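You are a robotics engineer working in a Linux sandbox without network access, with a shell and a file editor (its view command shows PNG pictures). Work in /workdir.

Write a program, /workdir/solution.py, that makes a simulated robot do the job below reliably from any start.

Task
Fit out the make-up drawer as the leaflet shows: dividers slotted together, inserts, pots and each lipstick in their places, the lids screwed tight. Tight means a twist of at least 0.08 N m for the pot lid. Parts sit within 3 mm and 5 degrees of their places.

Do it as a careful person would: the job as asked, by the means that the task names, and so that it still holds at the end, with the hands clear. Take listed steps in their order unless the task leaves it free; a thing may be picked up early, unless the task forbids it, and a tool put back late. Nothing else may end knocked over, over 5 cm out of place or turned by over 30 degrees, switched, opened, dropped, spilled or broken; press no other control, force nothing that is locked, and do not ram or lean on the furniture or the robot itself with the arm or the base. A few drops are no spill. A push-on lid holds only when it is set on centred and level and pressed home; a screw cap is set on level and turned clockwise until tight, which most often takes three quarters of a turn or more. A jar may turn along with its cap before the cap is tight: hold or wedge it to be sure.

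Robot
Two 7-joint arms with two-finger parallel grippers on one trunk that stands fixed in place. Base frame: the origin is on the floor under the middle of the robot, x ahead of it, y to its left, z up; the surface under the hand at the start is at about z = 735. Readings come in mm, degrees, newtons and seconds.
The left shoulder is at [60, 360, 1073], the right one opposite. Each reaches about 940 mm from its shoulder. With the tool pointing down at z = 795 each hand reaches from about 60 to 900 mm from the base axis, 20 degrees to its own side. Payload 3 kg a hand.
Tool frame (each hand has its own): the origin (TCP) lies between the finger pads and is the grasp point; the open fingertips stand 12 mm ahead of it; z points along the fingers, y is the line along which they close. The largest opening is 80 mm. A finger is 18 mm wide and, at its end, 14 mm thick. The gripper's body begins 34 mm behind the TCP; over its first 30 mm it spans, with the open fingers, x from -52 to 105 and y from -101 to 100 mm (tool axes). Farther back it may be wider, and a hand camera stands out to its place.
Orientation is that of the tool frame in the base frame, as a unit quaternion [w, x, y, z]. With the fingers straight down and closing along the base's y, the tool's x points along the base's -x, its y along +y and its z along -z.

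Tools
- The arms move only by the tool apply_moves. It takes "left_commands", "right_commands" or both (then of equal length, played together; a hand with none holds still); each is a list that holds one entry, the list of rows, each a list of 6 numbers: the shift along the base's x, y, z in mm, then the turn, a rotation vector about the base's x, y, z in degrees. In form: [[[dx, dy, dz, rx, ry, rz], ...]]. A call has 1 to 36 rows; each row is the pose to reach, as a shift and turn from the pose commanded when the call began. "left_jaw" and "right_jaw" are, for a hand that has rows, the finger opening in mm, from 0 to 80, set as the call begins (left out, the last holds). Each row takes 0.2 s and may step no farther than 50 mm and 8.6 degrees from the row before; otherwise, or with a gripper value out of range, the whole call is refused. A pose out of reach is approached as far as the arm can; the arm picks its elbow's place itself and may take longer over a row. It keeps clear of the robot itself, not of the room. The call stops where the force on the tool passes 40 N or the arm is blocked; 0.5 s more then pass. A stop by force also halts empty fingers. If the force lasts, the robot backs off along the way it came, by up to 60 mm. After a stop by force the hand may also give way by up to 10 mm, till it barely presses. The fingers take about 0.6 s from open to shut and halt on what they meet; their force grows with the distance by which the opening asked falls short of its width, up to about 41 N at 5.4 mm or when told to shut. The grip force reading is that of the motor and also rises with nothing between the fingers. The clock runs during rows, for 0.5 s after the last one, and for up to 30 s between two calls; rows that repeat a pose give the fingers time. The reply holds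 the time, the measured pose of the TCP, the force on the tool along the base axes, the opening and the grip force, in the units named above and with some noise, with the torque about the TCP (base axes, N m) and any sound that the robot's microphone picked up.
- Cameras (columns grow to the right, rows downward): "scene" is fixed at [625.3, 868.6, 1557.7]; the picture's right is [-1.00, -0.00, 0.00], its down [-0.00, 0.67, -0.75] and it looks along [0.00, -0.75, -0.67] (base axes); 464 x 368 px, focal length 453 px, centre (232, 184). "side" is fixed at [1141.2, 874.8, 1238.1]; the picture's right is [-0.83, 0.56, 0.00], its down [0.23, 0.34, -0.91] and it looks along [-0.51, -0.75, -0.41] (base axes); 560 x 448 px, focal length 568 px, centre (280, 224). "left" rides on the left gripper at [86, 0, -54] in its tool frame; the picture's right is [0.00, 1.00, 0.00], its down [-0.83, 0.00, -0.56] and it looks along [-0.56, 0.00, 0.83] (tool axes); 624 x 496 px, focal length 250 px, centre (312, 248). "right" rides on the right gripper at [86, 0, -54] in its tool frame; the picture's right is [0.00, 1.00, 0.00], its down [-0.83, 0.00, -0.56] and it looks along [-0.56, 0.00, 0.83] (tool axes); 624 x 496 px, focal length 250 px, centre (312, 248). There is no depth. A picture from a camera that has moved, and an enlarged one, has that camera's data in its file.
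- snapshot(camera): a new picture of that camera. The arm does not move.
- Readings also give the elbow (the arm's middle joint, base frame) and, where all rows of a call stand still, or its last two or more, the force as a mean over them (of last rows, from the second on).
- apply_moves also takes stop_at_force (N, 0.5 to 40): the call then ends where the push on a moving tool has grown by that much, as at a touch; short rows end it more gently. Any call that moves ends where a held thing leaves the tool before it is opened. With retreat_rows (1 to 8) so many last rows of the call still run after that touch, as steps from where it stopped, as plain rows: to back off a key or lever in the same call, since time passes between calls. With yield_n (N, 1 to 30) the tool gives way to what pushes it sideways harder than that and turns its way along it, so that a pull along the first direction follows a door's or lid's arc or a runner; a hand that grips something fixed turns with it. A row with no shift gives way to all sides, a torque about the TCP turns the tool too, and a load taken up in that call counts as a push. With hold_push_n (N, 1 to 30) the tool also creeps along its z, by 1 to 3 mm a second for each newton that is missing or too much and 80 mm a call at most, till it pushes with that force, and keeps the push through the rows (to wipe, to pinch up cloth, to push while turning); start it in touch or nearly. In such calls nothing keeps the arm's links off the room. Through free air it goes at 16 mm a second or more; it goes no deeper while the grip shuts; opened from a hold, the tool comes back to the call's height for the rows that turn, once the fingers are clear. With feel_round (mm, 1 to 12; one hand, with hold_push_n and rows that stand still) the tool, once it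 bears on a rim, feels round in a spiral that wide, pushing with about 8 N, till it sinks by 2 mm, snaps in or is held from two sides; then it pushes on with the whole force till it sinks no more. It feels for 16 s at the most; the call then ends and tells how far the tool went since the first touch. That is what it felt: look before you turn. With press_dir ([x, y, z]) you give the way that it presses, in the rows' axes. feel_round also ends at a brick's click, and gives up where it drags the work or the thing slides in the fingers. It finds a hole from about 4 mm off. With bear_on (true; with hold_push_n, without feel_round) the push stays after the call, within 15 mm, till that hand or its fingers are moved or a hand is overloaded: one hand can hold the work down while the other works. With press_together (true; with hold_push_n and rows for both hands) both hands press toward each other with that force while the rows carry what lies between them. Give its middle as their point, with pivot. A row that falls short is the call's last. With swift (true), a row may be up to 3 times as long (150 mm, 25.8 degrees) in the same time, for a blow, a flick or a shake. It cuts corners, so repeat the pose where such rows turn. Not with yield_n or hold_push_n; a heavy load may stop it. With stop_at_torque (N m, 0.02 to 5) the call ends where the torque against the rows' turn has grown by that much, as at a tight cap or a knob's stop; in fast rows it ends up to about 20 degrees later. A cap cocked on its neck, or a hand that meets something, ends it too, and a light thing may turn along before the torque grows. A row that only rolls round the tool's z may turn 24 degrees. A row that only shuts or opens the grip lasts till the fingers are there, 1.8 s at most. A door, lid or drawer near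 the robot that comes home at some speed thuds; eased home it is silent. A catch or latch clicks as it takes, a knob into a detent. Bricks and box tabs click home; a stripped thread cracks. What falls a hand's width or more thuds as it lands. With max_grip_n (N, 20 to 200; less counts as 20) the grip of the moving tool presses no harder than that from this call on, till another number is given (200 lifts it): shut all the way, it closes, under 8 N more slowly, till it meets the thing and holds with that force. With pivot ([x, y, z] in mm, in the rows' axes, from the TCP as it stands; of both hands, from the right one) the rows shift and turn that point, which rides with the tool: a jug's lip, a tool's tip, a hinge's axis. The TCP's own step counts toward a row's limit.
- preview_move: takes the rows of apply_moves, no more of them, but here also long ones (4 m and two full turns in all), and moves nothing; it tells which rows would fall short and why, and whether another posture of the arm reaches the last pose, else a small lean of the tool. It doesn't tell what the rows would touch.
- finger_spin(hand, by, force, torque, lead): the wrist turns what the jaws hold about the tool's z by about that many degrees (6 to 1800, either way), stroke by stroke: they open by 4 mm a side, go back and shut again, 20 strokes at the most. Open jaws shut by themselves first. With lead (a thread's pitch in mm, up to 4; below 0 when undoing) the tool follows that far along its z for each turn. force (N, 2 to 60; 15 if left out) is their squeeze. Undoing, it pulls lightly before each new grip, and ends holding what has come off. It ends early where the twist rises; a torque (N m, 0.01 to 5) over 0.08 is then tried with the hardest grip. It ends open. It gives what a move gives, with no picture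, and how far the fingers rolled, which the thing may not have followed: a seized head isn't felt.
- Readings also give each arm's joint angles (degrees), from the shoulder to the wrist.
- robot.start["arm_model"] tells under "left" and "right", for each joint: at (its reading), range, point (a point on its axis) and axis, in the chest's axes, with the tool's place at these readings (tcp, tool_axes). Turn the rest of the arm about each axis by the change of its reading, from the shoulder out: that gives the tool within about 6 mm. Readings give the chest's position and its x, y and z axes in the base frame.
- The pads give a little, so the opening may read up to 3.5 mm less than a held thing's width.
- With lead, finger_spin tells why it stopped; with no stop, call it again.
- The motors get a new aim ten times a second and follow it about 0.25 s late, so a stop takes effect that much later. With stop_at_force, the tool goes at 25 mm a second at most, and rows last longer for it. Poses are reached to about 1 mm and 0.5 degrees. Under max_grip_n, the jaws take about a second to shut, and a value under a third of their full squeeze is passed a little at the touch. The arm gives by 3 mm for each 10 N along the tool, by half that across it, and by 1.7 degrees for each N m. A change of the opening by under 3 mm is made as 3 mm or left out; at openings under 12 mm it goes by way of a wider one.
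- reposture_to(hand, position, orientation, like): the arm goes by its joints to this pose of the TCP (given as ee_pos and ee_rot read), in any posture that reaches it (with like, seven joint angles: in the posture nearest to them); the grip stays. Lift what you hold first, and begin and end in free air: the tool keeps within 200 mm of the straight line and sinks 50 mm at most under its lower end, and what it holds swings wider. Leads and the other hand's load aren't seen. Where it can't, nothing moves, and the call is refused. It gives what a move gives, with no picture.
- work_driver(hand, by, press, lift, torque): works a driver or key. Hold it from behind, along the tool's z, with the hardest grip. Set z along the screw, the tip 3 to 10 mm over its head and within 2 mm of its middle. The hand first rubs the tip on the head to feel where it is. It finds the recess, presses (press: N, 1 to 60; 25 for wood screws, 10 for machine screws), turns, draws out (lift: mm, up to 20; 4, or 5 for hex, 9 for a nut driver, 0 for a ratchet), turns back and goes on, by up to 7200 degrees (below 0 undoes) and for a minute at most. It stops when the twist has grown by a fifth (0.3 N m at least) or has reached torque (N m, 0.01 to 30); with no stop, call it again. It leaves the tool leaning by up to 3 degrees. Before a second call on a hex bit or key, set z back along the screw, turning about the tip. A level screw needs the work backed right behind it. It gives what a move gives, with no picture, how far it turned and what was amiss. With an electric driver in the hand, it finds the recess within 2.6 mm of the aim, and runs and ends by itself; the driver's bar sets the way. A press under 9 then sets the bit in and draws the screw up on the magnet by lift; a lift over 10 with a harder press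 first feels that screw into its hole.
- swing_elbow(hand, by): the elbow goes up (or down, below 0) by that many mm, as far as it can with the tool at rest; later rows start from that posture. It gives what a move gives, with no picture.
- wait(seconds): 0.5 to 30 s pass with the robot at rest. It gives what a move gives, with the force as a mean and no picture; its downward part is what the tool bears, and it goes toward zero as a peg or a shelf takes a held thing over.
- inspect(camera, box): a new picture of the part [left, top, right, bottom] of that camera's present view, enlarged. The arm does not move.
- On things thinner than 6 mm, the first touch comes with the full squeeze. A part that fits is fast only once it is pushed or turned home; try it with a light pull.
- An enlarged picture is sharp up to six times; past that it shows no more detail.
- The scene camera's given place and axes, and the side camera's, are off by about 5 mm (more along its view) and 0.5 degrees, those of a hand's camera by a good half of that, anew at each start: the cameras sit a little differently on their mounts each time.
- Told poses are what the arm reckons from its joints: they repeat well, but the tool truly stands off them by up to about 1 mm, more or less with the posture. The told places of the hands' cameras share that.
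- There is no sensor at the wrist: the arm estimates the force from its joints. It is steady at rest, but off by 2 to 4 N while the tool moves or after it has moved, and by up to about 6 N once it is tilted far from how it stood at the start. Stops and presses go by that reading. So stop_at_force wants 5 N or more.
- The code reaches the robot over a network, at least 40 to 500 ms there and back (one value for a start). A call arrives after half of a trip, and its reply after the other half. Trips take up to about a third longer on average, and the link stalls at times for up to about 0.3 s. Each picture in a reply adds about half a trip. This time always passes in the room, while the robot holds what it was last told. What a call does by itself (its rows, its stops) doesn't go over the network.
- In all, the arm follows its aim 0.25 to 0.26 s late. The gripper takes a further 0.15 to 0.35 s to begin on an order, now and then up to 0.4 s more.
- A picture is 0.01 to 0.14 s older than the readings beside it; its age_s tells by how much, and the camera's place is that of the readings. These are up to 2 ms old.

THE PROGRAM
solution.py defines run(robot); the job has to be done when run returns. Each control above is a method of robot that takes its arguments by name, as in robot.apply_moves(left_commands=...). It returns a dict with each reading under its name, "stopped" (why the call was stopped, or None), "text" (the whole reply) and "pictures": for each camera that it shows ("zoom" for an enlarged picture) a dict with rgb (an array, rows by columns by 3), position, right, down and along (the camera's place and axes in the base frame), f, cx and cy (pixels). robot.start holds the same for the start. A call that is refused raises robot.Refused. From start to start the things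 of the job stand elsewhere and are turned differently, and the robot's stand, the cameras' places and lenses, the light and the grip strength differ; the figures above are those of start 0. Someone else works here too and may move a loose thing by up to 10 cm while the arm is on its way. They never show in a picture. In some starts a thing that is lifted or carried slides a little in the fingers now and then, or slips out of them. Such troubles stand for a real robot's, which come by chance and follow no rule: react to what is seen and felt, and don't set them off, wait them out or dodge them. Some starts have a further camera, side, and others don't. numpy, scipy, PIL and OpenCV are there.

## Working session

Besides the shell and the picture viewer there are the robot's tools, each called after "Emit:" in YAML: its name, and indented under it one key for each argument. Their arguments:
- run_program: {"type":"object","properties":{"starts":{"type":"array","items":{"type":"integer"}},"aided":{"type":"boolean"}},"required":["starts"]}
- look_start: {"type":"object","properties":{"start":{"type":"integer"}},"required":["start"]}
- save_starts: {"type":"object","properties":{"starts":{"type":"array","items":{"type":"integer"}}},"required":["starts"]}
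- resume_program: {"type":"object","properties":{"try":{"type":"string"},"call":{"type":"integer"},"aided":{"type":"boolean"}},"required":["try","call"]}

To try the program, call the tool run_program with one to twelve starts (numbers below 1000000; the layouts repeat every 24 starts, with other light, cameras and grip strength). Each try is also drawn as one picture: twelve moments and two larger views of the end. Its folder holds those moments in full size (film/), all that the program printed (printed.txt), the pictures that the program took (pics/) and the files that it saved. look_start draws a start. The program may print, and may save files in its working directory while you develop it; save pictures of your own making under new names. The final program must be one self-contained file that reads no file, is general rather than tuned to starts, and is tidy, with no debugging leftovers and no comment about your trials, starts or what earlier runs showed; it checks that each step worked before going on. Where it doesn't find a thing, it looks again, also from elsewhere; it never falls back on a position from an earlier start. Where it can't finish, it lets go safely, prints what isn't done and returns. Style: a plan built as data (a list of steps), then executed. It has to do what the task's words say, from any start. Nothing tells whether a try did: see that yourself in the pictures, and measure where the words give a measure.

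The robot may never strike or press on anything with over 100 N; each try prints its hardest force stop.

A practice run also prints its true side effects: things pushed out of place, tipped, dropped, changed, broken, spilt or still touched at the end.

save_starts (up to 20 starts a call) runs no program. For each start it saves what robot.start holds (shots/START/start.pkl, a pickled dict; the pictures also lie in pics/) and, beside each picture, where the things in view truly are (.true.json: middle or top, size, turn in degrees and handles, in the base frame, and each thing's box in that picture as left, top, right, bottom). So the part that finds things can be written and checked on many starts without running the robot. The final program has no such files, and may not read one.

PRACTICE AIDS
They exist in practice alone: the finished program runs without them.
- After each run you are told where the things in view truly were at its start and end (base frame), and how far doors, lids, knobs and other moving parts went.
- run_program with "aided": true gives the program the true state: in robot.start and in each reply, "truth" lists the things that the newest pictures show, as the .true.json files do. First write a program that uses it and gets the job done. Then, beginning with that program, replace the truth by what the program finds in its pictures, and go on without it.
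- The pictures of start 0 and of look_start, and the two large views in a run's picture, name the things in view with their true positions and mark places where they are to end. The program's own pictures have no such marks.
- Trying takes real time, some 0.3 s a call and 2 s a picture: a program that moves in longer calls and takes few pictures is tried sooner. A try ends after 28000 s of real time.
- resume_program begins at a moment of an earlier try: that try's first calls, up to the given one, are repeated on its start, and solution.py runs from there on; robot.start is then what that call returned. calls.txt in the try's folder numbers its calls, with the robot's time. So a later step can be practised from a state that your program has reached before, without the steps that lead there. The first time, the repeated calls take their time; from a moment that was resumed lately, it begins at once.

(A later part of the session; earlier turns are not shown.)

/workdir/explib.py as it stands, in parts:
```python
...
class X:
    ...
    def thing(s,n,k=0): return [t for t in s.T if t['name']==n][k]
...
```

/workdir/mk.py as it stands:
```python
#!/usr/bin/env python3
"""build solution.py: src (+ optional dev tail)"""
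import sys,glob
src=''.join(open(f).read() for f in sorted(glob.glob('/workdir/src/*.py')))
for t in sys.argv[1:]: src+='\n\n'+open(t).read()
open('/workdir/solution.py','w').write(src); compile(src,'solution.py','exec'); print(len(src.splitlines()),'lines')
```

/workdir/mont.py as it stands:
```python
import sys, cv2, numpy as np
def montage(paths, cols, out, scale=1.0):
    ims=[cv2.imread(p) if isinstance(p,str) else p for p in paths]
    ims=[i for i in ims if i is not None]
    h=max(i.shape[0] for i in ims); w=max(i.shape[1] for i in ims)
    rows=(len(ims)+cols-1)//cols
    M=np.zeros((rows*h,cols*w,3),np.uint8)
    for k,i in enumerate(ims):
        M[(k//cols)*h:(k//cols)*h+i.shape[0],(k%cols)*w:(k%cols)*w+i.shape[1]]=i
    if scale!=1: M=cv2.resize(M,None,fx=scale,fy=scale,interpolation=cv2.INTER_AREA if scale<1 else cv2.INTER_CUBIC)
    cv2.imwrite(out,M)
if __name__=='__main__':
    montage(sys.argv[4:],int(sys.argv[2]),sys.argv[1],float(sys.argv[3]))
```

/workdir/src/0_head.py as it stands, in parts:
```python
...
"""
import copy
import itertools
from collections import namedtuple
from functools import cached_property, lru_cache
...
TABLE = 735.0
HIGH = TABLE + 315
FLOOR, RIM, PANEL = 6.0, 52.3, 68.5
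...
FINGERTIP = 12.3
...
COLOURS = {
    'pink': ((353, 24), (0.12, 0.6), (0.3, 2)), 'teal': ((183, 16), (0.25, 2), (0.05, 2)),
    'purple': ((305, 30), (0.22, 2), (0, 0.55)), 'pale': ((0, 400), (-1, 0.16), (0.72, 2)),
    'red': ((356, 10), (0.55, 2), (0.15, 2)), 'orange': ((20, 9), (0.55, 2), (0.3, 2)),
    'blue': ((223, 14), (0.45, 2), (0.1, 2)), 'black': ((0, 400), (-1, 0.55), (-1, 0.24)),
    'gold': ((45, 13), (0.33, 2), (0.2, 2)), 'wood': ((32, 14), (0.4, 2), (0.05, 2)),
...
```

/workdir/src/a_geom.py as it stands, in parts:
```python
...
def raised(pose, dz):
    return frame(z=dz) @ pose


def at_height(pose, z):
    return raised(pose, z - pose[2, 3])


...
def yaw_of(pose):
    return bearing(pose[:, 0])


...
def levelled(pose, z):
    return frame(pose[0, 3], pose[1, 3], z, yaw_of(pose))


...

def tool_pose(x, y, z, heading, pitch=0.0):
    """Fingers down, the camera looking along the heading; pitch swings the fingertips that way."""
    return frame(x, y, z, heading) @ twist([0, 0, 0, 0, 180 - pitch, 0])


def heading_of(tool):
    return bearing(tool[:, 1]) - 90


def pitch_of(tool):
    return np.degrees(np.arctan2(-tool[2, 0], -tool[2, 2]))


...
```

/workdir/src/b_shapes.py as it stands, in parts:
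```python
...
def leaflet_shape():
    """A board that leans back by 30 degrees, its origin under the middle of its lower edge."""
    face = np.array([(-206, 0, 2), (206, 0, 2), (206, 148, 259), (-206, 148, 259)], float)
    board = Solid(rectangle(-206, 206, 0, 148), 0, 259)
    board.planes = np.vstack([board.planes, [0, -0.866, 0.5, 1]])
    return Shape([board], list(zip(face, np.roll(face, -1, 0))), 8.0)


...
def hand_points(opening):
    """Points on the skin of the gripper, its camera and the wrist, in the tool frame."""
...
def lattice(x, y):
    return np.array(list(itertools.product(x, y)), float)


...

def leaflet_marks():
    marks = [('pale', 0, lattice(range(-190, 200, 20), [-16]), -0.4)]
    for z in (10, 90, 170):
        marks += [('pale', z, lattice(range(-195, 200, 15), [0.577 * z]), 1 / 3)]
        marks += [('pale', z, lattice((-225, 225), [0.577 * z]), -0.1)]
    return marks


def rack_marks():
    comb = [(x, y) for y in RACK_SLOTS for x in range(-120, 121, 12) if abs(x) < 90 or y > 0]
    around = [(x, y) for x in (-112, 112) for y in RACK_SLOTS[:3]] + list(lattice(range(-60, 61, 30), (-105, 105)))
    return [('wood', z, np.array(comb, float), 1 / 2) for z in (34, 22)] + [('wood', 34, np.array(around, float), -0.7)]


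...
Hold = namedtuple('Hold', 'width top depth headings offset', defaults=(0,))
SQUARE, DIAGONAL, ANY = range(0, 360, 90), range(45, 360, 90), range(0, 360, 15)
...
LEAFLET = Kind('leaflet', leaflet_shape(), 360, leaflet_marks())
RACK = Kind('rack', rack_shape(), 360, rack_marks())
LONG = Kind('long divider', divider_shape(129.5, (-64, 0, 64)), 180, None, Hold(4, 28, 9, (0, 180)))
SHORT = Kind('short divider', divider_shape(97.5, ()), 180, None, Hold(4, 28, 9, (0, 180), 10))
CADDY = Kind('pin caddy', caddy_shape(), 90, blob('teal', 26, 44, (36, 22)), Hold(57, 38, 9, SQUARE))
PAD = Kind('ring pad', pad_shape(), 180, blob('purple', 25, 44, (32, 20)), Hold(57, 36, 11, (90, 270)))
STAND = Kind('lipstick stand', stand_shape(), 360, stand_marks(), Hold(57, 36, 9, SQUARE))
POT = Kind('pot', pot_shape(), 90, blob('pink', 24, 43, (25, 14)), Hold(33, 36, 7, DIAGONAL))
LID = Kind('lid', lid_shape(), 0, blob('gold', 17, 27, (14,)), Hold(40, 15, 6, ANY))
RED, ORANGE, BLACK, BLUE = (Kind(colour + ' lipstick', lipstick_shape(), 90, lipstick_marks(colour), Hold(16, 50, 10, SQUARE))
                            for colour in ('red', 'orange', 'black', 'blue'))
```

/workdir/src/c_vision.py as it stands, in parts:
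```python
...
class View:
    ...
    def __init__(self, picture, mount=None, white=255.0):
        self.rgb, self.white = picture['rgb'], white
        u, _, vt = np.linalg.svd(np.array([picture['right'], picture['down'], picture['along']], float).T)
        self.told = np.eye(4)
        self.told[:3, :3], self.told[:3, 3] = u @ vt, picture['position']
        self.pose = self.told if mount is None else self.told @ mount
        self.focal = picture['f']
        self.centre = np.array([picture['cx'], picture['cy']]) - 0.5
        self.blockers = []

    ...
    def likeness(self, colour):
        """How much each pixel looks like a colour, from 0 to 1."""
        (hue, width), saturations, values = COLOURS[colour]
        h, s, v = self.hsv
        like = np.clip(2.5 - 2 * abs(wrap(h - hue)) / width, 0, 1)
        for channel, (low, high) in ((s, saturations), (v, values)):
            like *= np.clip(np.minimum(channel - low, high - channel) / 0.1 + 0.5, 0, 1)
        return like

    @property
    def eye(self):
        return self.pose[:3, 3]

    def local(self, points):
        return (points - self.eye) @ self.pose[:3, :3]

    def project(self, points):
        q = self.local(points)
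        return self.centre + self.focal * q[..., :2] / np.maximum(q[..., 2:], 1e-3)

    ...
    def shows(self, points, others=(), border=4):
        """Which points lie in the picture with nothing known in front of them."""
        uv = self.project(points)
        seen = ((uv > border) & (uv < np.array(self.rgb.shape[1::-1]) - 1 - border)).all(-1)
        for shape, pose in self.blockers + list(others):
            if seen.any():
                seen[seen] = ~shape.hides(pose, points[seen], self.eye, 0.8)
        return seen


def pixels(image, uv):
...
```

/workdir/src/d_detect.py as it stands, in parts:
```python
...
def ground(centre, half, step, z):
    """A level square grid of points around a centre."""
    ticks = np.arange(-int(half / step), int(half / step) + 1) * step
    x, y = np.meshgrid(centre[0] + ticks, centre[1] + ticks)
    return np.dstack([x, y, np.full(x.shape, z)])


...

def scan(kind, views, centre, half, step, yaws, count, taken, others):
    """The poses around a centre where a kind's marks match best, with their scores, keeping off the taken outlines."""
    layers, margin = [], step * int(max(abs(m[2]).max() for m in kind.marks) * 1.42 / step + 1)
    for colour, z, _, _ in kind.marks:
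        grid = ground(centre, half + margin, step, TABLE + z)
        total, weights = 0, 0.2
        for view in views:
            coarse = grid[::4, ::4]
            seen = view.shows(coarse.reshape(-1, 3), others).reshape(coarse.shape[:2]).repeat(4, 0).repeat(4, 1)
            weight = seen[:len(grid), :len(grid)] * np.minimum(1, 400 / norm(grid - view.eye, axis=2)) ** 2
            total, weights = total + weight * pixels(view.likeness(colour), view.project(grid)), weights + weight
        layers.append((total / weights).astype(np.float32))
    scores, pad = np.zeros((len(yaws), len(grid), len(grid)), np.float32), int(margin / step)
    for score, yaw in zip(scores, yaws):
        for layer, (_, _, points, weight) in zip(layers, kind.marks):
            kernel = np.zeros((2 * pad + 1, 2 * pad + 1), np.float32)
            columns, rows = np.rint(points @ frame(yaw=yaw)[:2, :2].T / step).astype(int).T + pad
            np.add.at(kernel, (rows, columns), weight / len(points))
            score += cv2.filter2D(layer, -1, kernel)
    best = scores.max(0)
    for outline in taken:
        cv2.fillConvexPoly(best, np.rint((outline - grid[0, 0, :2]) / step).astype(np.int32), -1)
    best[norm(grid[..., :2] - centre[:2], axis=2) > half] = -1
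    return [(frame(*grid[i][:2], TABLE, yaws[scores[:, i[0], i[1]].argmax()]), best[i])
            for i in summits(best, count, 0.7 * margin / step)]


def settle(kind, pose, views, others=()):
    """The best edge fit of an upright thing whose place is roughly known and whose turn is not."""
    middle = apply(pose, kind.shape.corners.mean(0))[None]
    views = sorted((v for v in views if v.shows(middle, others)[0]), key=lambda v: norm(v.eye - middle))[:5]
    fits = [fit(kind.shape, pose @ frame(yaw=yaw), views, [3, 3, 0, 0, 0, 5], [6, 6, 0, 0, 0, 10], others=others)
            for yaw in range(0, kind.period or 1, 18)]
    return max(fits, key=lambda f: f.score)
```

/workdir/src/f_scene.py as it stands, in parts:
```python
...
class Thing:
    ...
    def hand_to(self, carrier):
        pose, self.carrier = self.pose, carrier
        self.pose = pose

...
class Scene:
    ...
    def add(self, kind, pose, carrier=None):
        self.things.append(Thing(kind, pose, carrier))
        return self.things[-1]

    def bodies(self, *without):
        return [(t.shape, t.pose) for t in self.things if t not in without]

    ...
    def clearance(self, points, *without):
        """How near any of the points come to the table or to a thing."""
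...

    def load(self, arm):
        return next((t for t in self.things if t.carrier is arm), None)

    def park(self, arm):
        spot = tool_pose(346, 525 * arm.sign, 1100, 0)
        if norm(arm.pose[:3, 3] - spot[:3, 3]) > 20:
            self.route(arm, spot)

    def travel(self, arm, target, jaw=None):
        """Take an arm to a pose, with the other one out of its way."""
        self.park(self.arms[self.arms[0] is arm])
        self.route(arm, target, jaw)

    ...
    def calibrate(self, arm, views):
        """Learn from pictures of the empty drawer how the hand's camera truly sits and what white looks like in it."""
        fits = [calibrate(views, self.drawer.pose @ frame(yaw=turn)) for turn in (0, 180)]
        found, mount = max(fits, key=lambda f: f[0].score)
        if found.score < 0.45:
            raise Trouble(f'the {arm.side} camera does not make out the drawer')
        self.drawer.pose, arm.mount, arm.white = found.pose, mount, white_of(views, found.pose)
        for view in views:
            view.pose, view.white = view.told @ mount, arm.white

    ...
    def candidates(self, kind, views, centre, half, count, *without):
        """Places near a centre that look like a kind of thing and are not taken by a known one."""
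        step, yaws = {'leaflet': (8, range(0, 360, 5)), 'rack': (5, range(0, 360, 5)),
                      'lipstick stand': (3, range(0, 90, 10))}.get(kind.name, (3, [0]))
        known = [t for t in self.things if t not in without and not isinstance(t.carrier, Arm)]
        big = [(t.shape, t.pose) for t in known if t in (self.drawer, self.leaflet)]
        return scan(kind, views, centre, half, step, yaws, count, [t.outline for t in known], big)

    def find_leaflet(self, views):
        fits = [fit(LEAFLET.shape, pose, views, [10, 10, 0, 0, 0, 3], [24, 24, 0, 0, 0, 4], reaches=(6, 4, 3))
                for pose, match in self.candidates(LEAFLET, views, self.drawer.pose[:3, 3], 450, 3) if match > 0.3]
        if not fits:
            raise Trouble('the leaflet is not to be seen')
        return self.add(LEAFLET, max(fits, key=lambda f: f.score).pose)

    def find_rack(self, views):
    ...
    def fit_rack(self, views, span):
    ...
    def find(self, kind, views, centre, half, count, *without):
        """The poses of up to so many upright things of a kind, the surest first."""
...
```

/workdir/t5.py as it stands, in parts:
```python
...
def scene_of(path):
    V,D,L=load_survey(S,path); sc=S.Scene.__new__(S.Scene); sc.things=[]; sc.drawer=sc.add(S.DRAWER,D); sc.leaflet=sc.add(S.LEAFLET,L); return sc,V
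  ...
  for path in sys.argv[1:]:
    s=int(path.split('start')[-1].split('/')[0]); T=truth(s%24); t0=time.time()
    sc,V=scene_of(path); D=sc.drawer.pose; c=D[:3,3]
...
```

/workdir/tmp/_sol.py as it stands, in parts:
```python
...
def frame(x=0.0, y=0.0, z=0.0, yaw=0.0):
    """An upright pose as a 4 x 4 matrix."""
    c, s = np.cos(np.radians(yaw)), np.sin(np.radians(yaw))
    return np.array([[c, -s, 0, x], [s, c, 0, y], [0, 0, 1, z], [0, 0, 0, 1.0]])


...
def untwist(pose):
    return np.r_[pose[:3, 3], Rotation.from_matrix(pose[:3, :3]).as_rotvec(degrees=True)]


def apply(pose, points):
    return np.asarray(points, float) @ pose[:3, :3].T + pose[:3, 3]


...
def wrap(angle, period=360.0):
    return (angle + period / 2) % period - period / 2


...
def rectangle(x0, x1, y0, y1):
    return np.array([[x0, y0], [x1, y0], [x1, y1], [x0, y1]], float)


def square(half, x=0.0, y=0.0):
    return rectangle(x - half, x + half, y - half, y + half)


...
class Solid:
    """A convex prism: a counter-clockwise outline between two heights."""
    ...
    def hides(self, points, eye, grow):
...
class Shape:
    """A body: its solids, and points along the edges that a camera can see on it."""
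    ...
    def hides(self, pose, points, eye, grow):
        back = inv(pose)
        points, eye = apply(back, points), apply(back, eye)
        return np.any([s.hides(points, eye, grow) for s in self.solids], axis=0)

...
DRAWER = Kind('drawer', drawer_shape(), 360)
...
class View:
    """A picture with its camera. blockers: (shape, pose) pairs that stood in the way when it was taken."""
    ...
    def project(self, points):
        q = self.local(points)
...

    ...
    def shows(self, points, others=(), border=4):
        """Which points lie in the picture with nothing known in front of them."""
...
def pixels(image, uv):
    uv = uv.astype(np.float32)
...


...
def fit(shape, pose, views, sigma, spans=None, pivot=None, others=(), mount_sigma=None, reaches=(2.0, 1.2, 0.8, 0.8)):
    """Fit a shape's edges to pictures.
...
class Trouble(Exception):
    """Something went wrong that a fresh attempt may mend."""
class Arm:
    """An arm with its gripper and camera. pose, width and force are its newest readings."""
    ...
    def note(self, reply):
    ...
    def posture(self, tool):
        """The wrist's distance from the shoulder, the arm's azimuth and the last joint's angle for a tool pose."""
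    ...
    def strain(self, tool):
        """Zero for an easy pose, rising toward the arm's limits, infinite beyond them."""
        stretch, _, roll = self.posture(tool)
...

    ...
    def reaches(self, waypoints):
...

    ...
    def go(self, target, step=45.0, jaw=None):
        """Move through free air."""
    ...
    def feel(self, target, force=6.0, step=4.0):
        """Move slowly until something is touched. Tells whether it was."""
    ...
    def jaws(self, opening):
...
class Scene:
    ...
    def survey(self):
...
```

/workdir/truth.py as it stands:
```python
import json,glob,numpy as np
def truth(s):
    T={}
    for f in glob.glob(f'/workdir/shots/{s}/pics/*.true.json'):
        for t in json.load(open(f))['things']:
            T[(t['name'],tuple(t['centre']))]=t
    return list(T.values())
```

View /workdir/tmp/a.png

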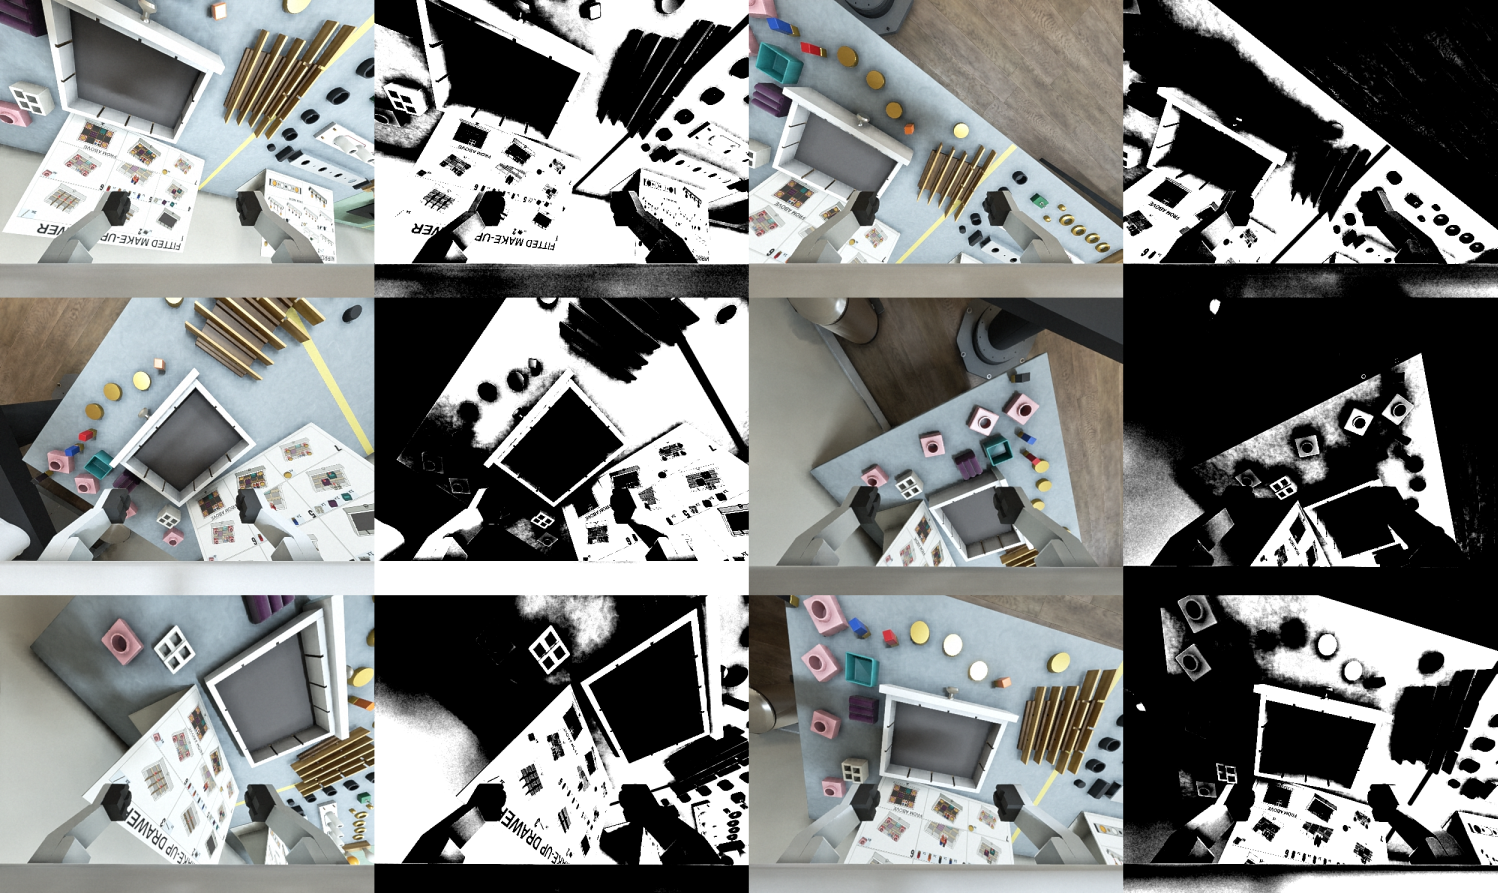

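```bash
cd /workdir && cat > t7.py <<'E'
from t5 import *
from mont import montage
from scipy.optimize import minimize
ims=[]
for s in (10,12,6,0):
    sc,V=scene_of(f'runs/014_start{s}/survey.pkl'); L=sc.leaflet.pose
    best=None
    for w in (200,204,207,210,213):
      for l in (280,290,297,305):
        for a in (28,30,32):
            y,z=l*np.sin(np.radians(a)),l*np.cos(np.radians(a))
            face=np.array([(-w,0,2),(w,0,2),(w,y,z+2),(-w,y,z+2)]); sh=S.Shape([S.Solid(S.square(1),0,1)],list(zip(face,np.roll(face,-1,0))),8.)
            f=S.fit(sh,L,V,[10,10,0,0,0,3],others=[(S.DRAWER.shape,sc.drawer.pose)],reaches=(8,5,3,2))
            if best is None or f.score>best[0]: best=(f.score,w,l,a,f.pose)
    print(s,best[:4]); _,w,l,a,L=best
    x,t=np.meshgrid(np.arange(-240,240),np.arange(330,-20,-1)); P=S.apply(L,np.dstack([x,t*np.sin(np.radians(a)),2+t*np.cos(np.radians(a))]))
    acc=0;W=1e-3
    for v in V:
        m=v.shows(P.reshape(-1,3),[(S.DRAWER.shape,sc.drawer.pose)]).reshape(x.shape)[...,None]; acc=acc+m*S.pixels(v.rgb,v.project(P)).astype(float); W=W+m
    ims.append((acc/W).astype(np.uint8)[...,::-1])
montage(ims,2,'tmp/a.png',1.3)
E
python3 t7.py
```

```text
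10 (np.float64(0.6426778242677824), 207, 305, 30)
12 (np.float64(0.5938206480783723), 207, 297, 30)
6 (np.float64(0.609084652443221), 204, 297, 30)
0 (np.float64(0.5021496130696474), 207, 305, 30)
```

View /workdir/tmp/a.png

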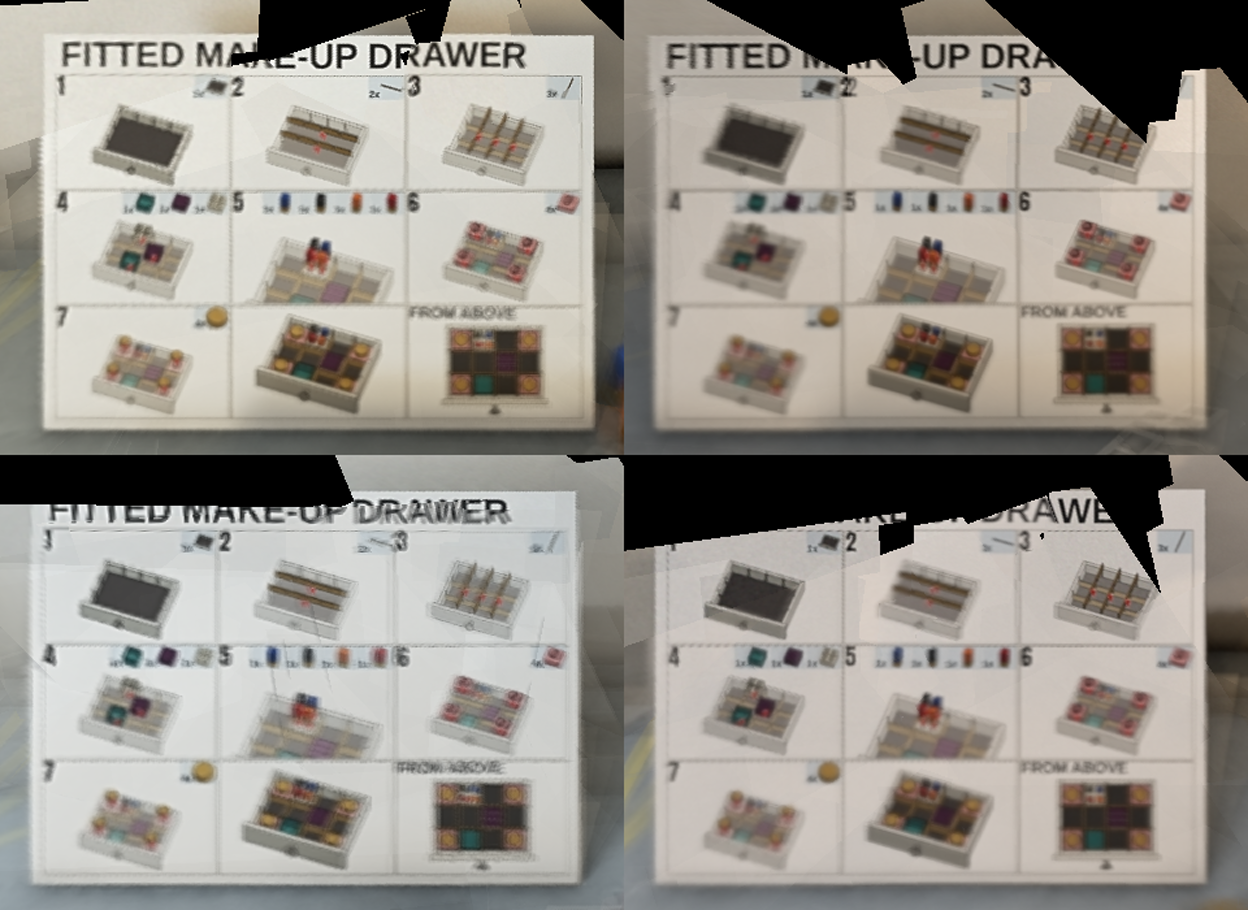

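```bash
cd /workdir && python3 - <<'E'
def sub(path,*pairs):
    s=open(path).read()
    for a,b in zip(pairs[::2],pairs[1::2]):
        assert a in s,(path,a); s=s.replace(a,b)
    open(path,'w').write(s)
s=open('src/b_shapes.py').read()
i=s.index('def leaflet_marks'); j=s.index('def rack_marks')
s=s[:i]+'''def leaflet_marks():
    """Pale paper around three rows of three drawings."""
    marks = [('pale', z, lattice(range(-195, 200, 15), [0.577 * z]), 0.25) for z in (12, 86)]
    for z in (47, 123, 199):
        paper, drawings = lattice((-200, -190, -76, -60, 60, 76, 190, 200), [0.577 * z]), lattice((-136, 0, 136), (-8, 8))
        marks += [('pale', z, paper, 0.2), ('pale', z, drawings + [0, 0.577 * z], -0.36)]
    return marks


'''+s[j:]
s=s.replace('(-206, 0, 2), (206, 0, 2), (206, 148, 259), (-206, 148, 259)','(-211, 0, 2), (211, 0, 2), (211, 152, 265), (-211, 152, 265)').replace('rectangle(-206, 206, 0, 148), 0, 259','rectangle(-211, 211, 0, 155), 0, 265')
s=s.replace('Hold(57, 36, 11, (90, 270))','Hold(57, 36, 11, SQUARE)')
open('src/b_shapes.py','w').write(s)
sub('src/c_vision.py','''        for shape, pose in self.blockers + list(others):
            if seen.any():
                seen[seen] = ~shape.hides(pose, points[seen], self.eye, 0.8)
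''','''        for shape, pose in self.blockers + list(others):
            box = self.project(apply(pose, shape.corners))
            near = seen & ((uv > box.min(0) - 8) & (uv < box.max(0) + 8)).all(-1)
            if near.any():
                seen[near] = ~shape.hides(pose, points[near], self.eye, 0.8)
''')
s=open('src/d_detect.py').read()
i=s.index('def scan'); j=s.index('    scores, pad')
s=s[:i]+'''def colour_map(views, colour, grid, others):
    """How much each point of a level grid has a colour, as a mean over the views that show it."""
    total, weights, coarse = 0, 0.2, grid[2::5, 2::5]
    corners = np.array([(0, 0), (-1, 0), (-1, -1), (0, -1)]) % len(grid)
    for view in views:
        seen = view.shows(coarse.reshape(-1, 3), others).reshape(coarse.shape[:2])
        if seen.any():
            weight = seen * np.minimum(1, 400 / norm(coarse - view.eye, axis=2)) ** 2
            weight = cv2.resize(weight.astype(np.float32), grid.shape[:2])
            warp = cv2.getPerspectiveTransform(view.project(grid[tuple(corners.T)], -np.inf).astype(np.float32),
                                               corners[:, ::-1].astype(np.float32))
            total += weight * cv2.warpPerspective(view.likeness(colour), warp, grid.shape[:2])
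            weights += weight
    return total / weights + np.zeros(grid.shape[:2], np.float32)


def scan(kind, views, centre, half, step, yaws, count, taken, others):
    """The poses around a centre where a kind's marks match best, with their scores, keeping off the taken outlines."""
    margin = step * int(max(abs(m[2]).max() for m in kind.marks) * 1.42 / step + 1)
    grid = ground(centre, half + margin, step, TABLE)
    layers = {(colour, z): colour_map(views, colour, grid + [0, 0, z], others) for colour, z in {m[:2] for m in kind.marks}}
'''+s[j:]
s=s.replace('''        for layer, (_, _, points, weight) in zip(layers, kind.marks):''','''        for colour, z, points, weight in kind.marks:''').replace('cv2.filter2D(layer,','cv2.filter2D(layers[colour, z],')
s=s.replace('''    return max(fits, key=lambda f: f.score)
''','''    found = max(fits, key=lambda f: f.score)
    if kind is PAD and runs_crosswise(found.pose, views):
        return fit(kind.shape, found.pose @ frame(yaw=90), views, [3, 3, 0, 0, 0, 5], others=others)
    return found
''')
s=s.replace('''def settle(''','''def runs_crosswise(pose, views):
    """Whether the rolls on top of the pad run along the y of this pose."""
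    top = apply(pose, ground((0, 0), 20, 2.0, 35))
    patches = [pixels(view.tone, view.project(top)).mean(2) for view in views]
    return sum(p.mean(0).std() - p.mean(1).std() for p in patches) > 0


def settle(''')
open('src/d_detect.py','w').write(s)
sub('src/c_vision.py','''    def project(self, points):
        q = self.local(points)
        return self.centre + self.focal * q[..., :2] / np.maximum(q[..., 2:], 1e-3)''','''    def project(self, points, nearest=1e-3):
        q = self.local(points)
        return self.centre + self.focal * q[..., :2] / np.maximum(q[..., 2:], nearest)''',
'''        (hue, width), saturations, values = COLOURS[colour]
        h, s, v = self.hsv
        like = np.clip(2.5 - 2 * abs(wrap(h - hue)) / width, 0, 1)
        for channel, (low, high) in ((s, saturations), (v, values)):
            like *= np.clip(np.minimum(channel - low, high - channel) / 0.1 + 0.5, 0, 1)
        return like
''','''        if colour not in self.likenesses:
            (hue, width), saturations, values = COLOURS[colour]
            h, s, v = self.hsv
            like = np.maximum(np.clip(2.5 - 2 * abs(wrap(h - hue)) / width, 0, 1), np.clip(2 - s / 0.035, 0, 1))
            for channel, (low, high) in ((s, saturations), (v, values)):
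                like *= np.clip(np.minimum(channel - low, high - channel) / 0.1 + 0.5, 0, 1)
            self.likenesses[colour] = like
        return self.likenesses[colour]
''','        self.blockers = []','        self.blockers, self.likenesses = [], {}')
sub('src/0_head.py',"'pale': ((0, 400), (-1, 0.16), (0.72, 2))","'pale': ((50, 90), (-1, 0.18), (0.68, 2))")
sub('src/f_scene.py','''        fits = [fit(LEAFLET.shape, pose, views, [10, 10, 0, 0, 0, 3], [24, 24, 0, 0, 0, 4], reaches=(6, 4, 3))
                for pose, match in self.candidates(LEAFLET, views, self.drawer.pose[:3, 3], 450, 3) if match > 0.3]
        if not fits:
            raise Trouble('the leaflet is not to be seen')
        return self.add(LEAFLET, max(fits, key=lambda f: f.score).pose)
''','''        pose, match = self.candidates(LEAFLET, views, self.drawer.pose[:3, 3], 450, 1)[0]
        if match < 0.3:
            raise Trouble('the leaflet is not to be seen')
        return self.add(LEAFLET, fit(LEAFLET.shape, pose, views, [10, 10, 0, 0, 0, 3], [12, 12, 0, 0, 0, 4],
                                     others=self.bodies(), reaches=(5, 4, 3)).pose)
''')
sub('src/f_scene.py',"            view.pose, view.white = view.told @ mount, arm.white","            view.pose, view.white = view.told @ mount, arm.white")
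E
cat > sub.py <<'E'
def sub(path,*pairs):
    path='/workdir/src/'+path if '/' not in path else path
    s=open(path).read()
    for a,b in zip(pairs[::2],pairs[1::2]):
        assert a in s,(path,a); s=s.replace(a,b)
    open(path,'w').write(s)
def swap(path,start,end,new):
    """replace from marker start up to (not including) marker end (None: to the end)"""
    path='/workdir/src/'+path; s=open(path).read(); i=s.index(start); j=len(s) if end is None else s.index(end,i+1)
    open(path,'w').write(s[:i]+new+s[j:])
E
cat > t7.py <<'E'
from t5 import *
for s in (7,0,1,2,6,10,12,13):
    sc,V=scene_of(f'runs/014_start{s}/survey.pkl'); sc.things.pop(); sc.leaflet=None; V=[v for v in V if v.eye[2]>1020]; D=sc.drawer.pose
    out=f'{s} '
    for pose,match in sc.candidates(S.LEAFLET,V,D[:3,3],450,3):
        out+=f'| {S.untwist(np.linalg.inv(D)@pose)[[0,1,5]].round()} m{match:.2f} '
    L=sc.find_leaflet(V).pose
    print(out,S.untwist(np.linalg.inv(D)@L)[[0,1,5]].round())
    d=pickle.load(open(f'runs/014_start{s}/survey.pkl','rb')); d['leaflet']=L; pickle.dump(d,open(f'tmp/sv_start{s}.pkl','wb'))
E
time python3 t7.py; sed -i "s/s=int(path.split('start')\[-1\].split('\/')\[0\])/s=int(path.split('start')[-1].split('\/')[0].split('.')[0])/" t5.py
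python3 t5.py tmp/sv_start{0,1}.pkl > tmp/o1.txt & python3 t5.py tmp/sv_start{7,12}.pkl > tmp/o2.txt; wait; cat tmp/o1.txt tmp/o2.txt
```

```text
7 | [-70. 154.  -6.] m0.65 | [172. 109. -11.] m0.36 | [-131.  428.   -6.] m0.33  [-73. 157.  -9.]
0 | [-69. 207.  -3.] m0.95 | [-324.  202.    2.] m0.47 | [191. 206.  -3.] m0.45  [-70. 212.  -1.]
1 | [-59. 165.   4.] m0.86 | [184. 178.  -1.] m0.42 | [-308.  147.   -1.] m0.41  [-54. 171.   6.]
2 | [-27. 178.  -4.] m0.84 | [210. 129. -24.] m0.38 | [-284.  181.    6.] m0.32  [-19. 185.  -3.]
6 | [  2. 169.  -6.] m0.88 | [247. 135. -11.] m0.42 | [-269.  197.   -6.] m0.35  [ -0. 172.  -6.]
10 | [-16. 163.   4.] m0.83 | [227. 173.  -1.] m0.44 | [-233.   98.   29.] m0.33  [-18. 168.   3.]
12 | [ -31. -241. -175.] m0.88 | [-279. -260.  180.] m0.54 | [ 233. -219. -175.] m0.44  [ -30. -245. -175.]
13 | [-67. 181.  -0.] m0.76 | [194. 202.   5.] m0.42 | [-316.  172.    5.] m0.36  [-66. 188.   2.]
0: leaflet [-70. 212.  -1.] rack [1.1 0.7] -0.1
   | pot 0.42(e2,-0) 0.37? 0.35(e2,0) 0.32(e2,-1) >0.00 | pin ca 0.34(e2,0) >0.00 | ring p 0.25(e2,0) >0.00 | lipsti 0.34(e3,0) >0.11 
   | red li 0.44(e1,-3) >0.09 | orange 0.64(e1,2) >0.09 | blue l 0.64(e1,-1) >0.09 | black  0.57(e2,3) >0.17 | lid 0.50? 0.49? 0.45? 0.39? >0.00  38s
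1: leaflet [-54. 171.   6.] rack [-0.2 -0.3] -0.2
   | pot 0.53(e2,0) 0.44? 0.39(e1,1) 0.33(e2,0) >0.00 | pin ca 0.38(e0,-0) >0.00 | ring p 0.29(e1,0) >0.00 | lipsti 0.45(e1,0) >0.11 
   | red li 0.53(e1,1) >0.14 | orange 0.58(e1,1) >0.12 | blue l 0.67(e1,1) >0.14 | black  0.48(e0,3) >0.15 | lid 0.51? 0.48? 0.35? 0.26? >0.18  38s
7: leaflet [-73. 157.  -9.] rack [-0.1  0.7] 0.5
   | pot 0.52(e2,1) 0.40(e1,1) 0.39(e1,-0) 0.38? >0.00 | pin ca 0.34(e1,0) >0.00 | ring p 0.40(e2,-1) >0.00 | lipsti 0.58(e2,1) >0.12 
   | red li 0.65(e1,2) >0.13 | orange 0.47(e1,-5) >0.13 | blue l 0.57(e1,1) >0.13 | black  0.39(e1,-0) >0.20 | lid 0.47? 0.46? 0.43? 0.26? >0.00  33s
12: leaflet [ -30. -245. -175.] rack [0.7 1. ] -0.0
   | pot 0.44? 0.43(e1,0) 0.40(e1,-1) 0.40(e1,-1) >0.00 | pin ca 0.24(e1,-0) >0.00 | ring p 0.22(e2,-0) >0.00 | lipsti 0.64(e1,0) >0.10 
   | red li 0.57(e2,2) >0.08 | orange 0.40(e0,0) >0.08 | blue l 0.65(e1,-2) >0.08 | black  0.37(e1,-8) >0.17 | lid 0.63? 0.55? 0.55? 0.47? >0.12  40s
real	0m22.364s
user	0m23.086s
sys	0m0.276s
```

```bash
cd /workdir && cat > src/g_handle.py <<'E'


# ---------------------------------------------------------------- picking and placing

# A place for a thing: its pose in the frame of its host (None: the table), the height in that frame of the first
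# edge that it has to pass on the way down, and how much room it has there to either side.
Place = namedtuple('Place', 'host pose mouth room')
# One way to carry a thing: the tool's pose in the thing's frame, the openings to take and to leave it with,
# the pose that it is to have in its host, and how far above that the fingers must let go.
Way = namedtuple('Way', 'arm grip opening goal release drop')


def grips(hold):
    for heading, pitch in itertools.product(hold.headings, (0, 7, -7, 14, -14)):
        middle = frame(0, 0, hold.top - hold.depth / 2, heading) @ tool_pose(-hold.offset, 0, 0, 0, pitch)
        yield abs(pitch) / 7, middle @ frame(z=hold.depth / 2 - FINGERTIP)


def frame_of(host):
    return np.eye(4) if host is None else host.pose


class Handler(Scene):
    """Takes things from the table and sets them into their places."""

    def hand_room(self, tool, opening, thing):
        return self.clearance(apply(tool, hand_points(opening)), thing)

    def opening_for(self, tool, thing):
        """The cost and the widest opening with which the fingers fit around a thing, or None."""
        for cost, slack, margin in ((0, 7, 3), (0.7, 4.5, 1.5), (2, 2.5, 0.7)):
            opening = max(thing.kind.hold.width + 2 * slack, 13)
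            if self.hand_room(tool, opening, thing) > margin:
                return cost, opening
        return None

    def release_for(self, tool, thing):
        """The cost, the opening and the drop with which the fingers can let go of a thing, or None."""
        for drop, (cost, slack) in itertools.product((0, 2, 4, 6, 9), ((0, 4), (0.3, 1.5))):
            opening = max(thing.kind.hold.width + 2 * slack, 13)
            if self.hand_room(raised(tool, drop), opening, thing) > 0.6:
                return cost + drop / 3, opening, drop
        return None

    def ways(self, thing, start, place):
        """The ways to carry a thing from a pose to a place, the easiest first."""
        hold, options = thing.kind.hold, []
        goals = [place.pose @ frame(yaw=turn) for turn in range(0, 360, thing.kind.period or 15)]
        for arm, (cost, grip) in itertools.product(self.arms, grips(hold)):
            take = start @ grip
            cost += max(arm.strain(take), arm.strain(at_height(take, TABLE + 150))) + (arm.pose[2, 3] > HIGH)
            taking = cost < np.inf and self.opening_for(take, thing)
            for goal in goals if taking else ():
                leave = frame_of(place.host) @ goal @ grip
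                swing = abs(arm.posture(take)[2] - arm.posture(leave)[2]) / 150
                total = cost + taking[0] + swing + max(arm.strain(leave), arm.strain(at_height(leave, TABLE + 150)))
                if total < np.inf:
                    options.append((total, len(options), Way(arm, grip, taking[1], goal, None, None)))
        heapq.heapify(options)
        while options:
            cost, order, way = heapq.heappop(options)
            if way.release is not None:
                yield way
            elif leaving := self.release_for(frame_of(place.host) @ way.goal @ way.grip, thing):
                heapq.heappush(options, (cost + leaving[0], order, way._replace(release=leaving[1], drop=leaving[2])))

    def choose(self, thing, place):
        """The easiest way that the robot confirms it can follow, or None."""
        for way in itertools.islice(self.ways(thing, thing.pose, place), 12):
            self.park(self.other(way.arm))
            take, leave = thing.pose @ way.grip, frame_of(place.host) @ way.goal @ way.grip
            over_take, over_leave = at_height(take, TABLE + 150), at_height(leave, TABLE + 150)
            if way.arm.reaches([over_take, take, over_take, over_leave, leave]):
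                return way
        return None

    def relook(self, arm, thing):
        """Find a standing thing anew from close by."""
        if thing.carrier is self.rack:
            views = [arm.look()]
            self.fit_rack(views, 4)
            found = fit(thing.shape, thing.pose, views, [2, 0.3, 0, 0, 0, 0.2], [5, 0, 0, 0, 0, 0], others=self.bodies(thing))
        else:
            view = arm.look(np.vstack([thing.corners + [x, y, 0] for x, y in square(12)]))
            found = settle(thing.kind, thing.pose, [view], self.bodies(thing))
        log('relook', thing.kind.name, untwist(inv(thing.pose) @ found.pose), found.score, found.count)
        if found.score < 0.35:
            raise Trouble(f'the {thing.kind.name} is not where it was')
        thing.pose = nearest_twin(found.pose, thing.pose, thing.kind.period)

    def pick(self, thing, way):
        arm, hold = way.arm, thing.kind.hold
        self.travel(arm, raised(thing.pose @ way.grip, hold.depth + 45), way.opening)
        self.relook(arm, thing)
        arm.go(raised(thing.pose @ way.grip, hold.depth + 14))
        self.relook(arm, thing)
        if arm.feel(thing.pose @ way.grip):
            raise Trouble(f'the fingers met something on the way down to the {thing.kind.name}')
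        width = arm.jaws(0)
        log('grip', thing.kind.name, width, untwist(inv(thing.pose @ way.grip) @ arm.pose))
        if not hold.width - 5 < width < hold.width + 2.5 or width < 1.5:
            arm.jaws(way.opening)
            raise Trouble(f'the fingers did not close on the {thing.kind.name}')
        thing.hand_to(arm)
        arm.go(raised(arm.pose, 25), 8)

    def sight(self, arm, thing, host):
        """Measure where the held thing sits in the hand and where its host stands."""
        views = [arm.look(None if host is self.drawer else host.corners), arm.look(thing.corners)]
        slender = thing.kind in (LONG, SHORT)
        sigma = [2, 0.7, 0.3, 0.2, 0.2, 0.5] if slender else [2, 0.7, 1, 0.5, 2, 2]
        held = fit(thing.shape, thing.pose, views, sigma, [3, 1, 0, 0, 0, 0], arm.pose, self.bodies(thing))
        thing.pose = held.pose
        level = levelled(host.pose, TABLE if host is self.drawer else TABLE + FLOOR)
        sigma = [3, 3, 1, 0.2, 0.2, 1] if host is self.drawer else [2, 2, 0.7, 0.2, 0.2, 2]
        found = fit(host.shape, level, views, sigma, [3, 3, 0, 0, 0, 0], others=self.bodies(host))
        log('sight', untwist(thing.local), held.score, held.count, '|', untwist(inv(level) @ found.pose), found.score, found.count)
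        if held.score < 0.25 or found.score < 0.3:
            raise Trouble(f'the {thing.kind.name} or the {host.kind.name} is not where it was')
        host.pose = found.pose

    def miss(self, thing, goal):
        """How far the thing's foot is from standing over a pose, at its worst corner: lengthwise and across."""
        foot = thing.shape.corners[thing.shape.corners[:, 2] < 1]
        return abs(apply(inv(goal) @ thing.pose, foot) - foot)[:, :2].max(0)

    def line_up(self, arm, thing, place, way, height):
        """Bring the held thing exactly over its place, its foot at a height in the host's frame."""
        for _ in range(8):
            self.sight(arm, thing, place.host)
            goal = nearest_twin(place.host.pose @ way.goal, thing.pose, thing.kind.period)
            goal = goal @ frame(z=height - way.goal[2, 3])
            miss = self.miss(thing, goal)
            log('miss', miss, thing.pose[2, 3] - goal[2, 3])
            if (miss < 0.55 * np.array(place.room)).all() and abs(thing.pose[2, 3] - goal[2, 3]) < 1.5:
                return
            arm.feel(goal @ inv(thing.local), 7)

    def put(self, thing, place, way):
        arm, host = way.arm, place.host
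        goal = host.pose @ way.goal
        self.travel(arm, at_height(goal, max(TABLE + 80, host.pose[2, 3] + place.mouth + 14)) @ inv(thing.local))
        self.line_up(arm, thing, place, way, place.mouth + 3)
        depth = thing.pose[2, 3] - (host.pose @ way.goal)[2, 3] - way.drop
        touched = arm.feel(raised(arm.pose, -depth - 3 * (way.drop == 0)), 7)
        left = thing.pose[2, 3] - (host.pose @ way.goal)[2, 3] - way.drop
        log('down', touched, left, arm.force, arm.moment)
        if left > 2.5:
            raise Trouble(f'the {thing.kind.name} did not go in')
        arm.jaws(way.release)
        thing.hand_to(host)
        thing.local = nearest_twin(way.goal, thing.local, thing.kind.period)
        arm.go(raised(arm.pose, thing.kind.hold.depth + 40), 8)

    def check(self, arm, thing):
        """How a thing that has been let go sits against where it should, as a shift and a turn."""
        views = [arm.look(), arm.look(thing.corners)]
        found = fit(thing.shape, thing.pose, views, [2, 2, 3, 1, 1, 3], [3, 3, 3, 0, 0, 0], others=self.bodies(thing))
        off = untwist(inv(thing.pose) @ found.pose)
        log('check', thing.kind.name, off, found.score, found.count)
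        return off
E
python3 - <<'E'
from sub import *
sub('0_head.py','import copy\n','import copy\nimport heapq\n')
sub('a_geom.py','def tool_pose(','''def nearest_twin(pose, like, period):
    """Of the turns of a pose that look alike, the one nearest to another pose."""
    turn = yaw_of(inv(pose) @ like)
    return pose @ frame(yaw=turn - wrap(turn, period) if period else turn)


def tool_pose(''')
sub('f_scene.py','self.park(self.arms[self.arms[0] is arm])','self.park(self.other(arm))','''    def load(self, arm):''','''    def other(self, arm):
        return self.arms[self.arms[0] is arm]

    def load(self, arm):''')
s=open('src/f_scene.py').read()
s+='''
    def take_stock(self):
        """Find the drawer, the leaflet, the rack and all the loose parts."""
        views = self.survey()
        self.find_rack(views)
        for kind, count in STOCK:
            for pose in self.find(kind, views, self.drawer.pose[:3, 3], 540, count):
                self.add(kind, pose)
'''
open('src/f_scene.py','w').write(s)
s=open('src/b_shapes.py').read()
s+='STOCK = ((POT, 4), (CADDY, 1), (PAD, 1), (STAND, 1), (RED, 1), (ORANGE, 1), (BLUE, 1), (BLACK, 1), (LID, 4))\n'
open('src/b_shapes.py','w').write(s)
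E
cat > x_dev.py <<'E'
import pickle, time, traceback, base64
LOG=open('log.txt','w'); REC=[]; CALLS=[0]
def log(*a):
    f=lambda x: np.array2string(np.asarray(x,float),precision=2,suppress_small=True,max_line_width=200) if isinstance(x,(np.ndarray,float,np.floating)) else str(x)
    LOG.write(f'[{CALLS[0]}/{len(REC)}] '+' '.join(f(x) for x in a)+'\n'); LOG.flush()
class Counting:
    def __init__(s,r): s._r=r; s.start=r.start; s.Refused=r.Refused
    def __getattr__(s,n):
        g=getattr(s._r,n)
        def call(**k):
            CALLS[0]+=1; r=g(**k)
            if r.get('stopped'): log('   stopped:',str(r['stopped'])[:160])
            for key in r:
                if 'sound' in key or 'heard' in key: log('   sound:',r[key])
            return r
        return call
SCENE=[None]
def state_of(sc):
    idx=lambda c: None if c is None else c.side if isinstance(c,Arm) else sc.things.index(c)
    return dict(things=[(t.kind.name,t.local,idx(t.carrier)) for t in sc.things],arms=[dict(mount=a.mount,white=a.white,camera=a.camera,shoulder=a.shoulder,roll_range=a.roll_range,pose=a.pose,width=a.width) for a in sc.arms])
_look=Arm.look
def look(self,points=None):
    v=_look(self,points)
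    REC.append(dict(jpg=cv2.imencode('.png',v.rgb)[1],told=v.told,pose=v.pose,white=v.white,f=v.focal,centre=v.centre,tool=self.pose,width=self.width,side=self.side,call=CALLS[0],state=state_of(SCENE[0]) if SCENE[0] else None)); return v
Arm.look=look
MARKS={}
def mark(sc,name): MARKS[name]=(CALLS[0],state_of(sc)); log('== mark',name)
def restore(cls,robot,st):
    sc=cls.__new__(cls); sc.robot=robot; sc.arms=[]; sc.things=[]
    for side,d in zip(('left','right'),st['arms']):
        a=Arm.__new__(Arm); a.robot=robot; a.side=side; a.sign=1 if side=='left' else -1; a.__dict__.update(d)
        if robot is not None:
            r=robot.wait(seconds=0.5); a.note(r); a.lens=View(robot.snapshot(camera=side)['pictures'][side])
        sc.arms.append(a)
    K={k.name:k for k in globals().values() if isinstance(k,Kind)}
    for n,l,c in st['things']: sc.add(K[n],l)
    for t,(n,l,c) in zip(sc.things,st['things']):
        t.carrier=None if c is None else sc.arms[c=='right'] if isinstance(c,str) else sc.things[c]; t.local=l
    one=lambda k: next((t for t in sc.things if t.kind is k),None)
    sc.drawer,sc.leaflet,sc.rack=one(DRAWER),one(LEAFLET),one(RACK)
    return sc
def dump(): pickle.dump(dict(rec=REC,marks=MARKS),open('rec.pkl','wb'))
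E
cat > x_a.py <<'E'
def run(robot):
    try:
        sc=Handler(Counting(robot)); SCENE[0]=sc
        sc.take_stock(); mark(sc,'stock')
        for kind,pose,room in [(LONG,frame(0,32,FLOOR),(0.6,0.35)),(LONG,frame(0,-32,FLOOR),(0.6,0.35))]+[(SHORT,frame(x,0,FLOOR,90),(0.6,0.35)) for x in (-64,0,64)]:
            t=[t for t in sc.things if t.kind is kind and t.carrier is sc.rack][0]
            place=Place(sc.drawer,pose,RIM,room)
            way=sc.choose(t,place); log('way',way.arm.side,heading_of(way.grip),pitch_of(way.grip),way.opening,way.release,way.drop)
            sc.pick(t,way); mark(sc,f'picked{len(MARKS)}'); sc.put(t,place,way); sc.check(way.arm,t); mark(sc,f'put{len(MARKS)}')
    except Exception: log(traceback.format_exc())
    dump()
E
python3 mk.py x_dev.py x_a.py
```

```text
1221 lines
```

Emit:
run_program:
  starts: [12]

```text
start 12: the program ran to its end; ended at 294 s after 288 calls; force stops 0; side effects: none; picture: runs/015_start12/film.png
truly, at the start (base frame, mm): make-up drawer middle [543.0, 454.0, 769.0], turned 80.0 degrees; long divider middle [567.0, 836.0, 759.0], turned 11.0 degrees; long divider middle [574.0, 801.0, 759.0], turned 11.0 degrees; short divider middle [580.0, 767.0, 759.0], turned 11.0 degrees; short divider middle [587.0, 733.0, 759.0], turned 11.0 degrees; short divider middle [594.0, 698.0, 759.0], turned 11.0 degrees; lipstick stand middle [665.0, 230.0, 755.0], turned 143.0 degrees; ring pad middle [552.0, 246.0, 755.0], turned -90.0 degrees; pin caddy middle [463.0, 238.0, 754.0], turned -85.0 degrees; red lipstick middle [337.0, 285.0, 760.0], turned -148.0 degrees; orange lipstick middle [371.0, 103.0, 760.0], turned -83.0 degrees; black lipstick middle [412.0, 120.0, 760.0], turned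 -177.0 degrees; blue lipstick middle [308.0, 396.0, 760.0], turned -113.0 degrees; square pot middle [373.0, 184.0, 753.0], turned -80.0 degrees; square pot middle [468.0, 154.0, 753.0], turned -99.0 degrees; square pot middle [544.0, 172.0, 753.0], turned -92.0 degrees
truly, at the end (base frame, mm): make-up drawer middle [544.0, 454.0, 769.0], turned 80.0 degrees; long divider middle [555.0, 452.0, 755.0], turned -100.0 degrees; long divider middle [492.0, 463.0, 755.0], turned -100.0 degrees; short divider middle [535.0, 521.0, 755.0], turned -10.0 degrees; short divider middle [524.0, 457.0, 755.0], turned -10.0 degrees; short divider middle [512.0, 395.0, 755.0], turned -10.0 degrees; lipstick stand middle [665.0, 230.0, 755.0], turned 143.0 degrees; ring pad middle [552.0, 246.0, 755.0], turned -90.0 degrees; pin caddy middle [463.0, 238.0, 754.0], turned -85.0 degrees; red lipstick middle [337.0, 285.0, 760.0], turned -148.0 degrees; orange lipstick middle [371.0, 103.0, 760.0], turned -83.0 degrees; black lipstick middle [412.0, 120.0, 760.0], turned -177.0 degrees; blue lipstick middle [308.0, 396.0, 760.0], turned -113.0 degrees; square pot middle [373.0, 184.0, 753.0], turned -80.0 degrees; square pot middle [468.0, 154.0, 753.0], turned -99.0 degrees; square pot middle [544.0, 172.0, 753.0], turned -92.0 degrees
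```

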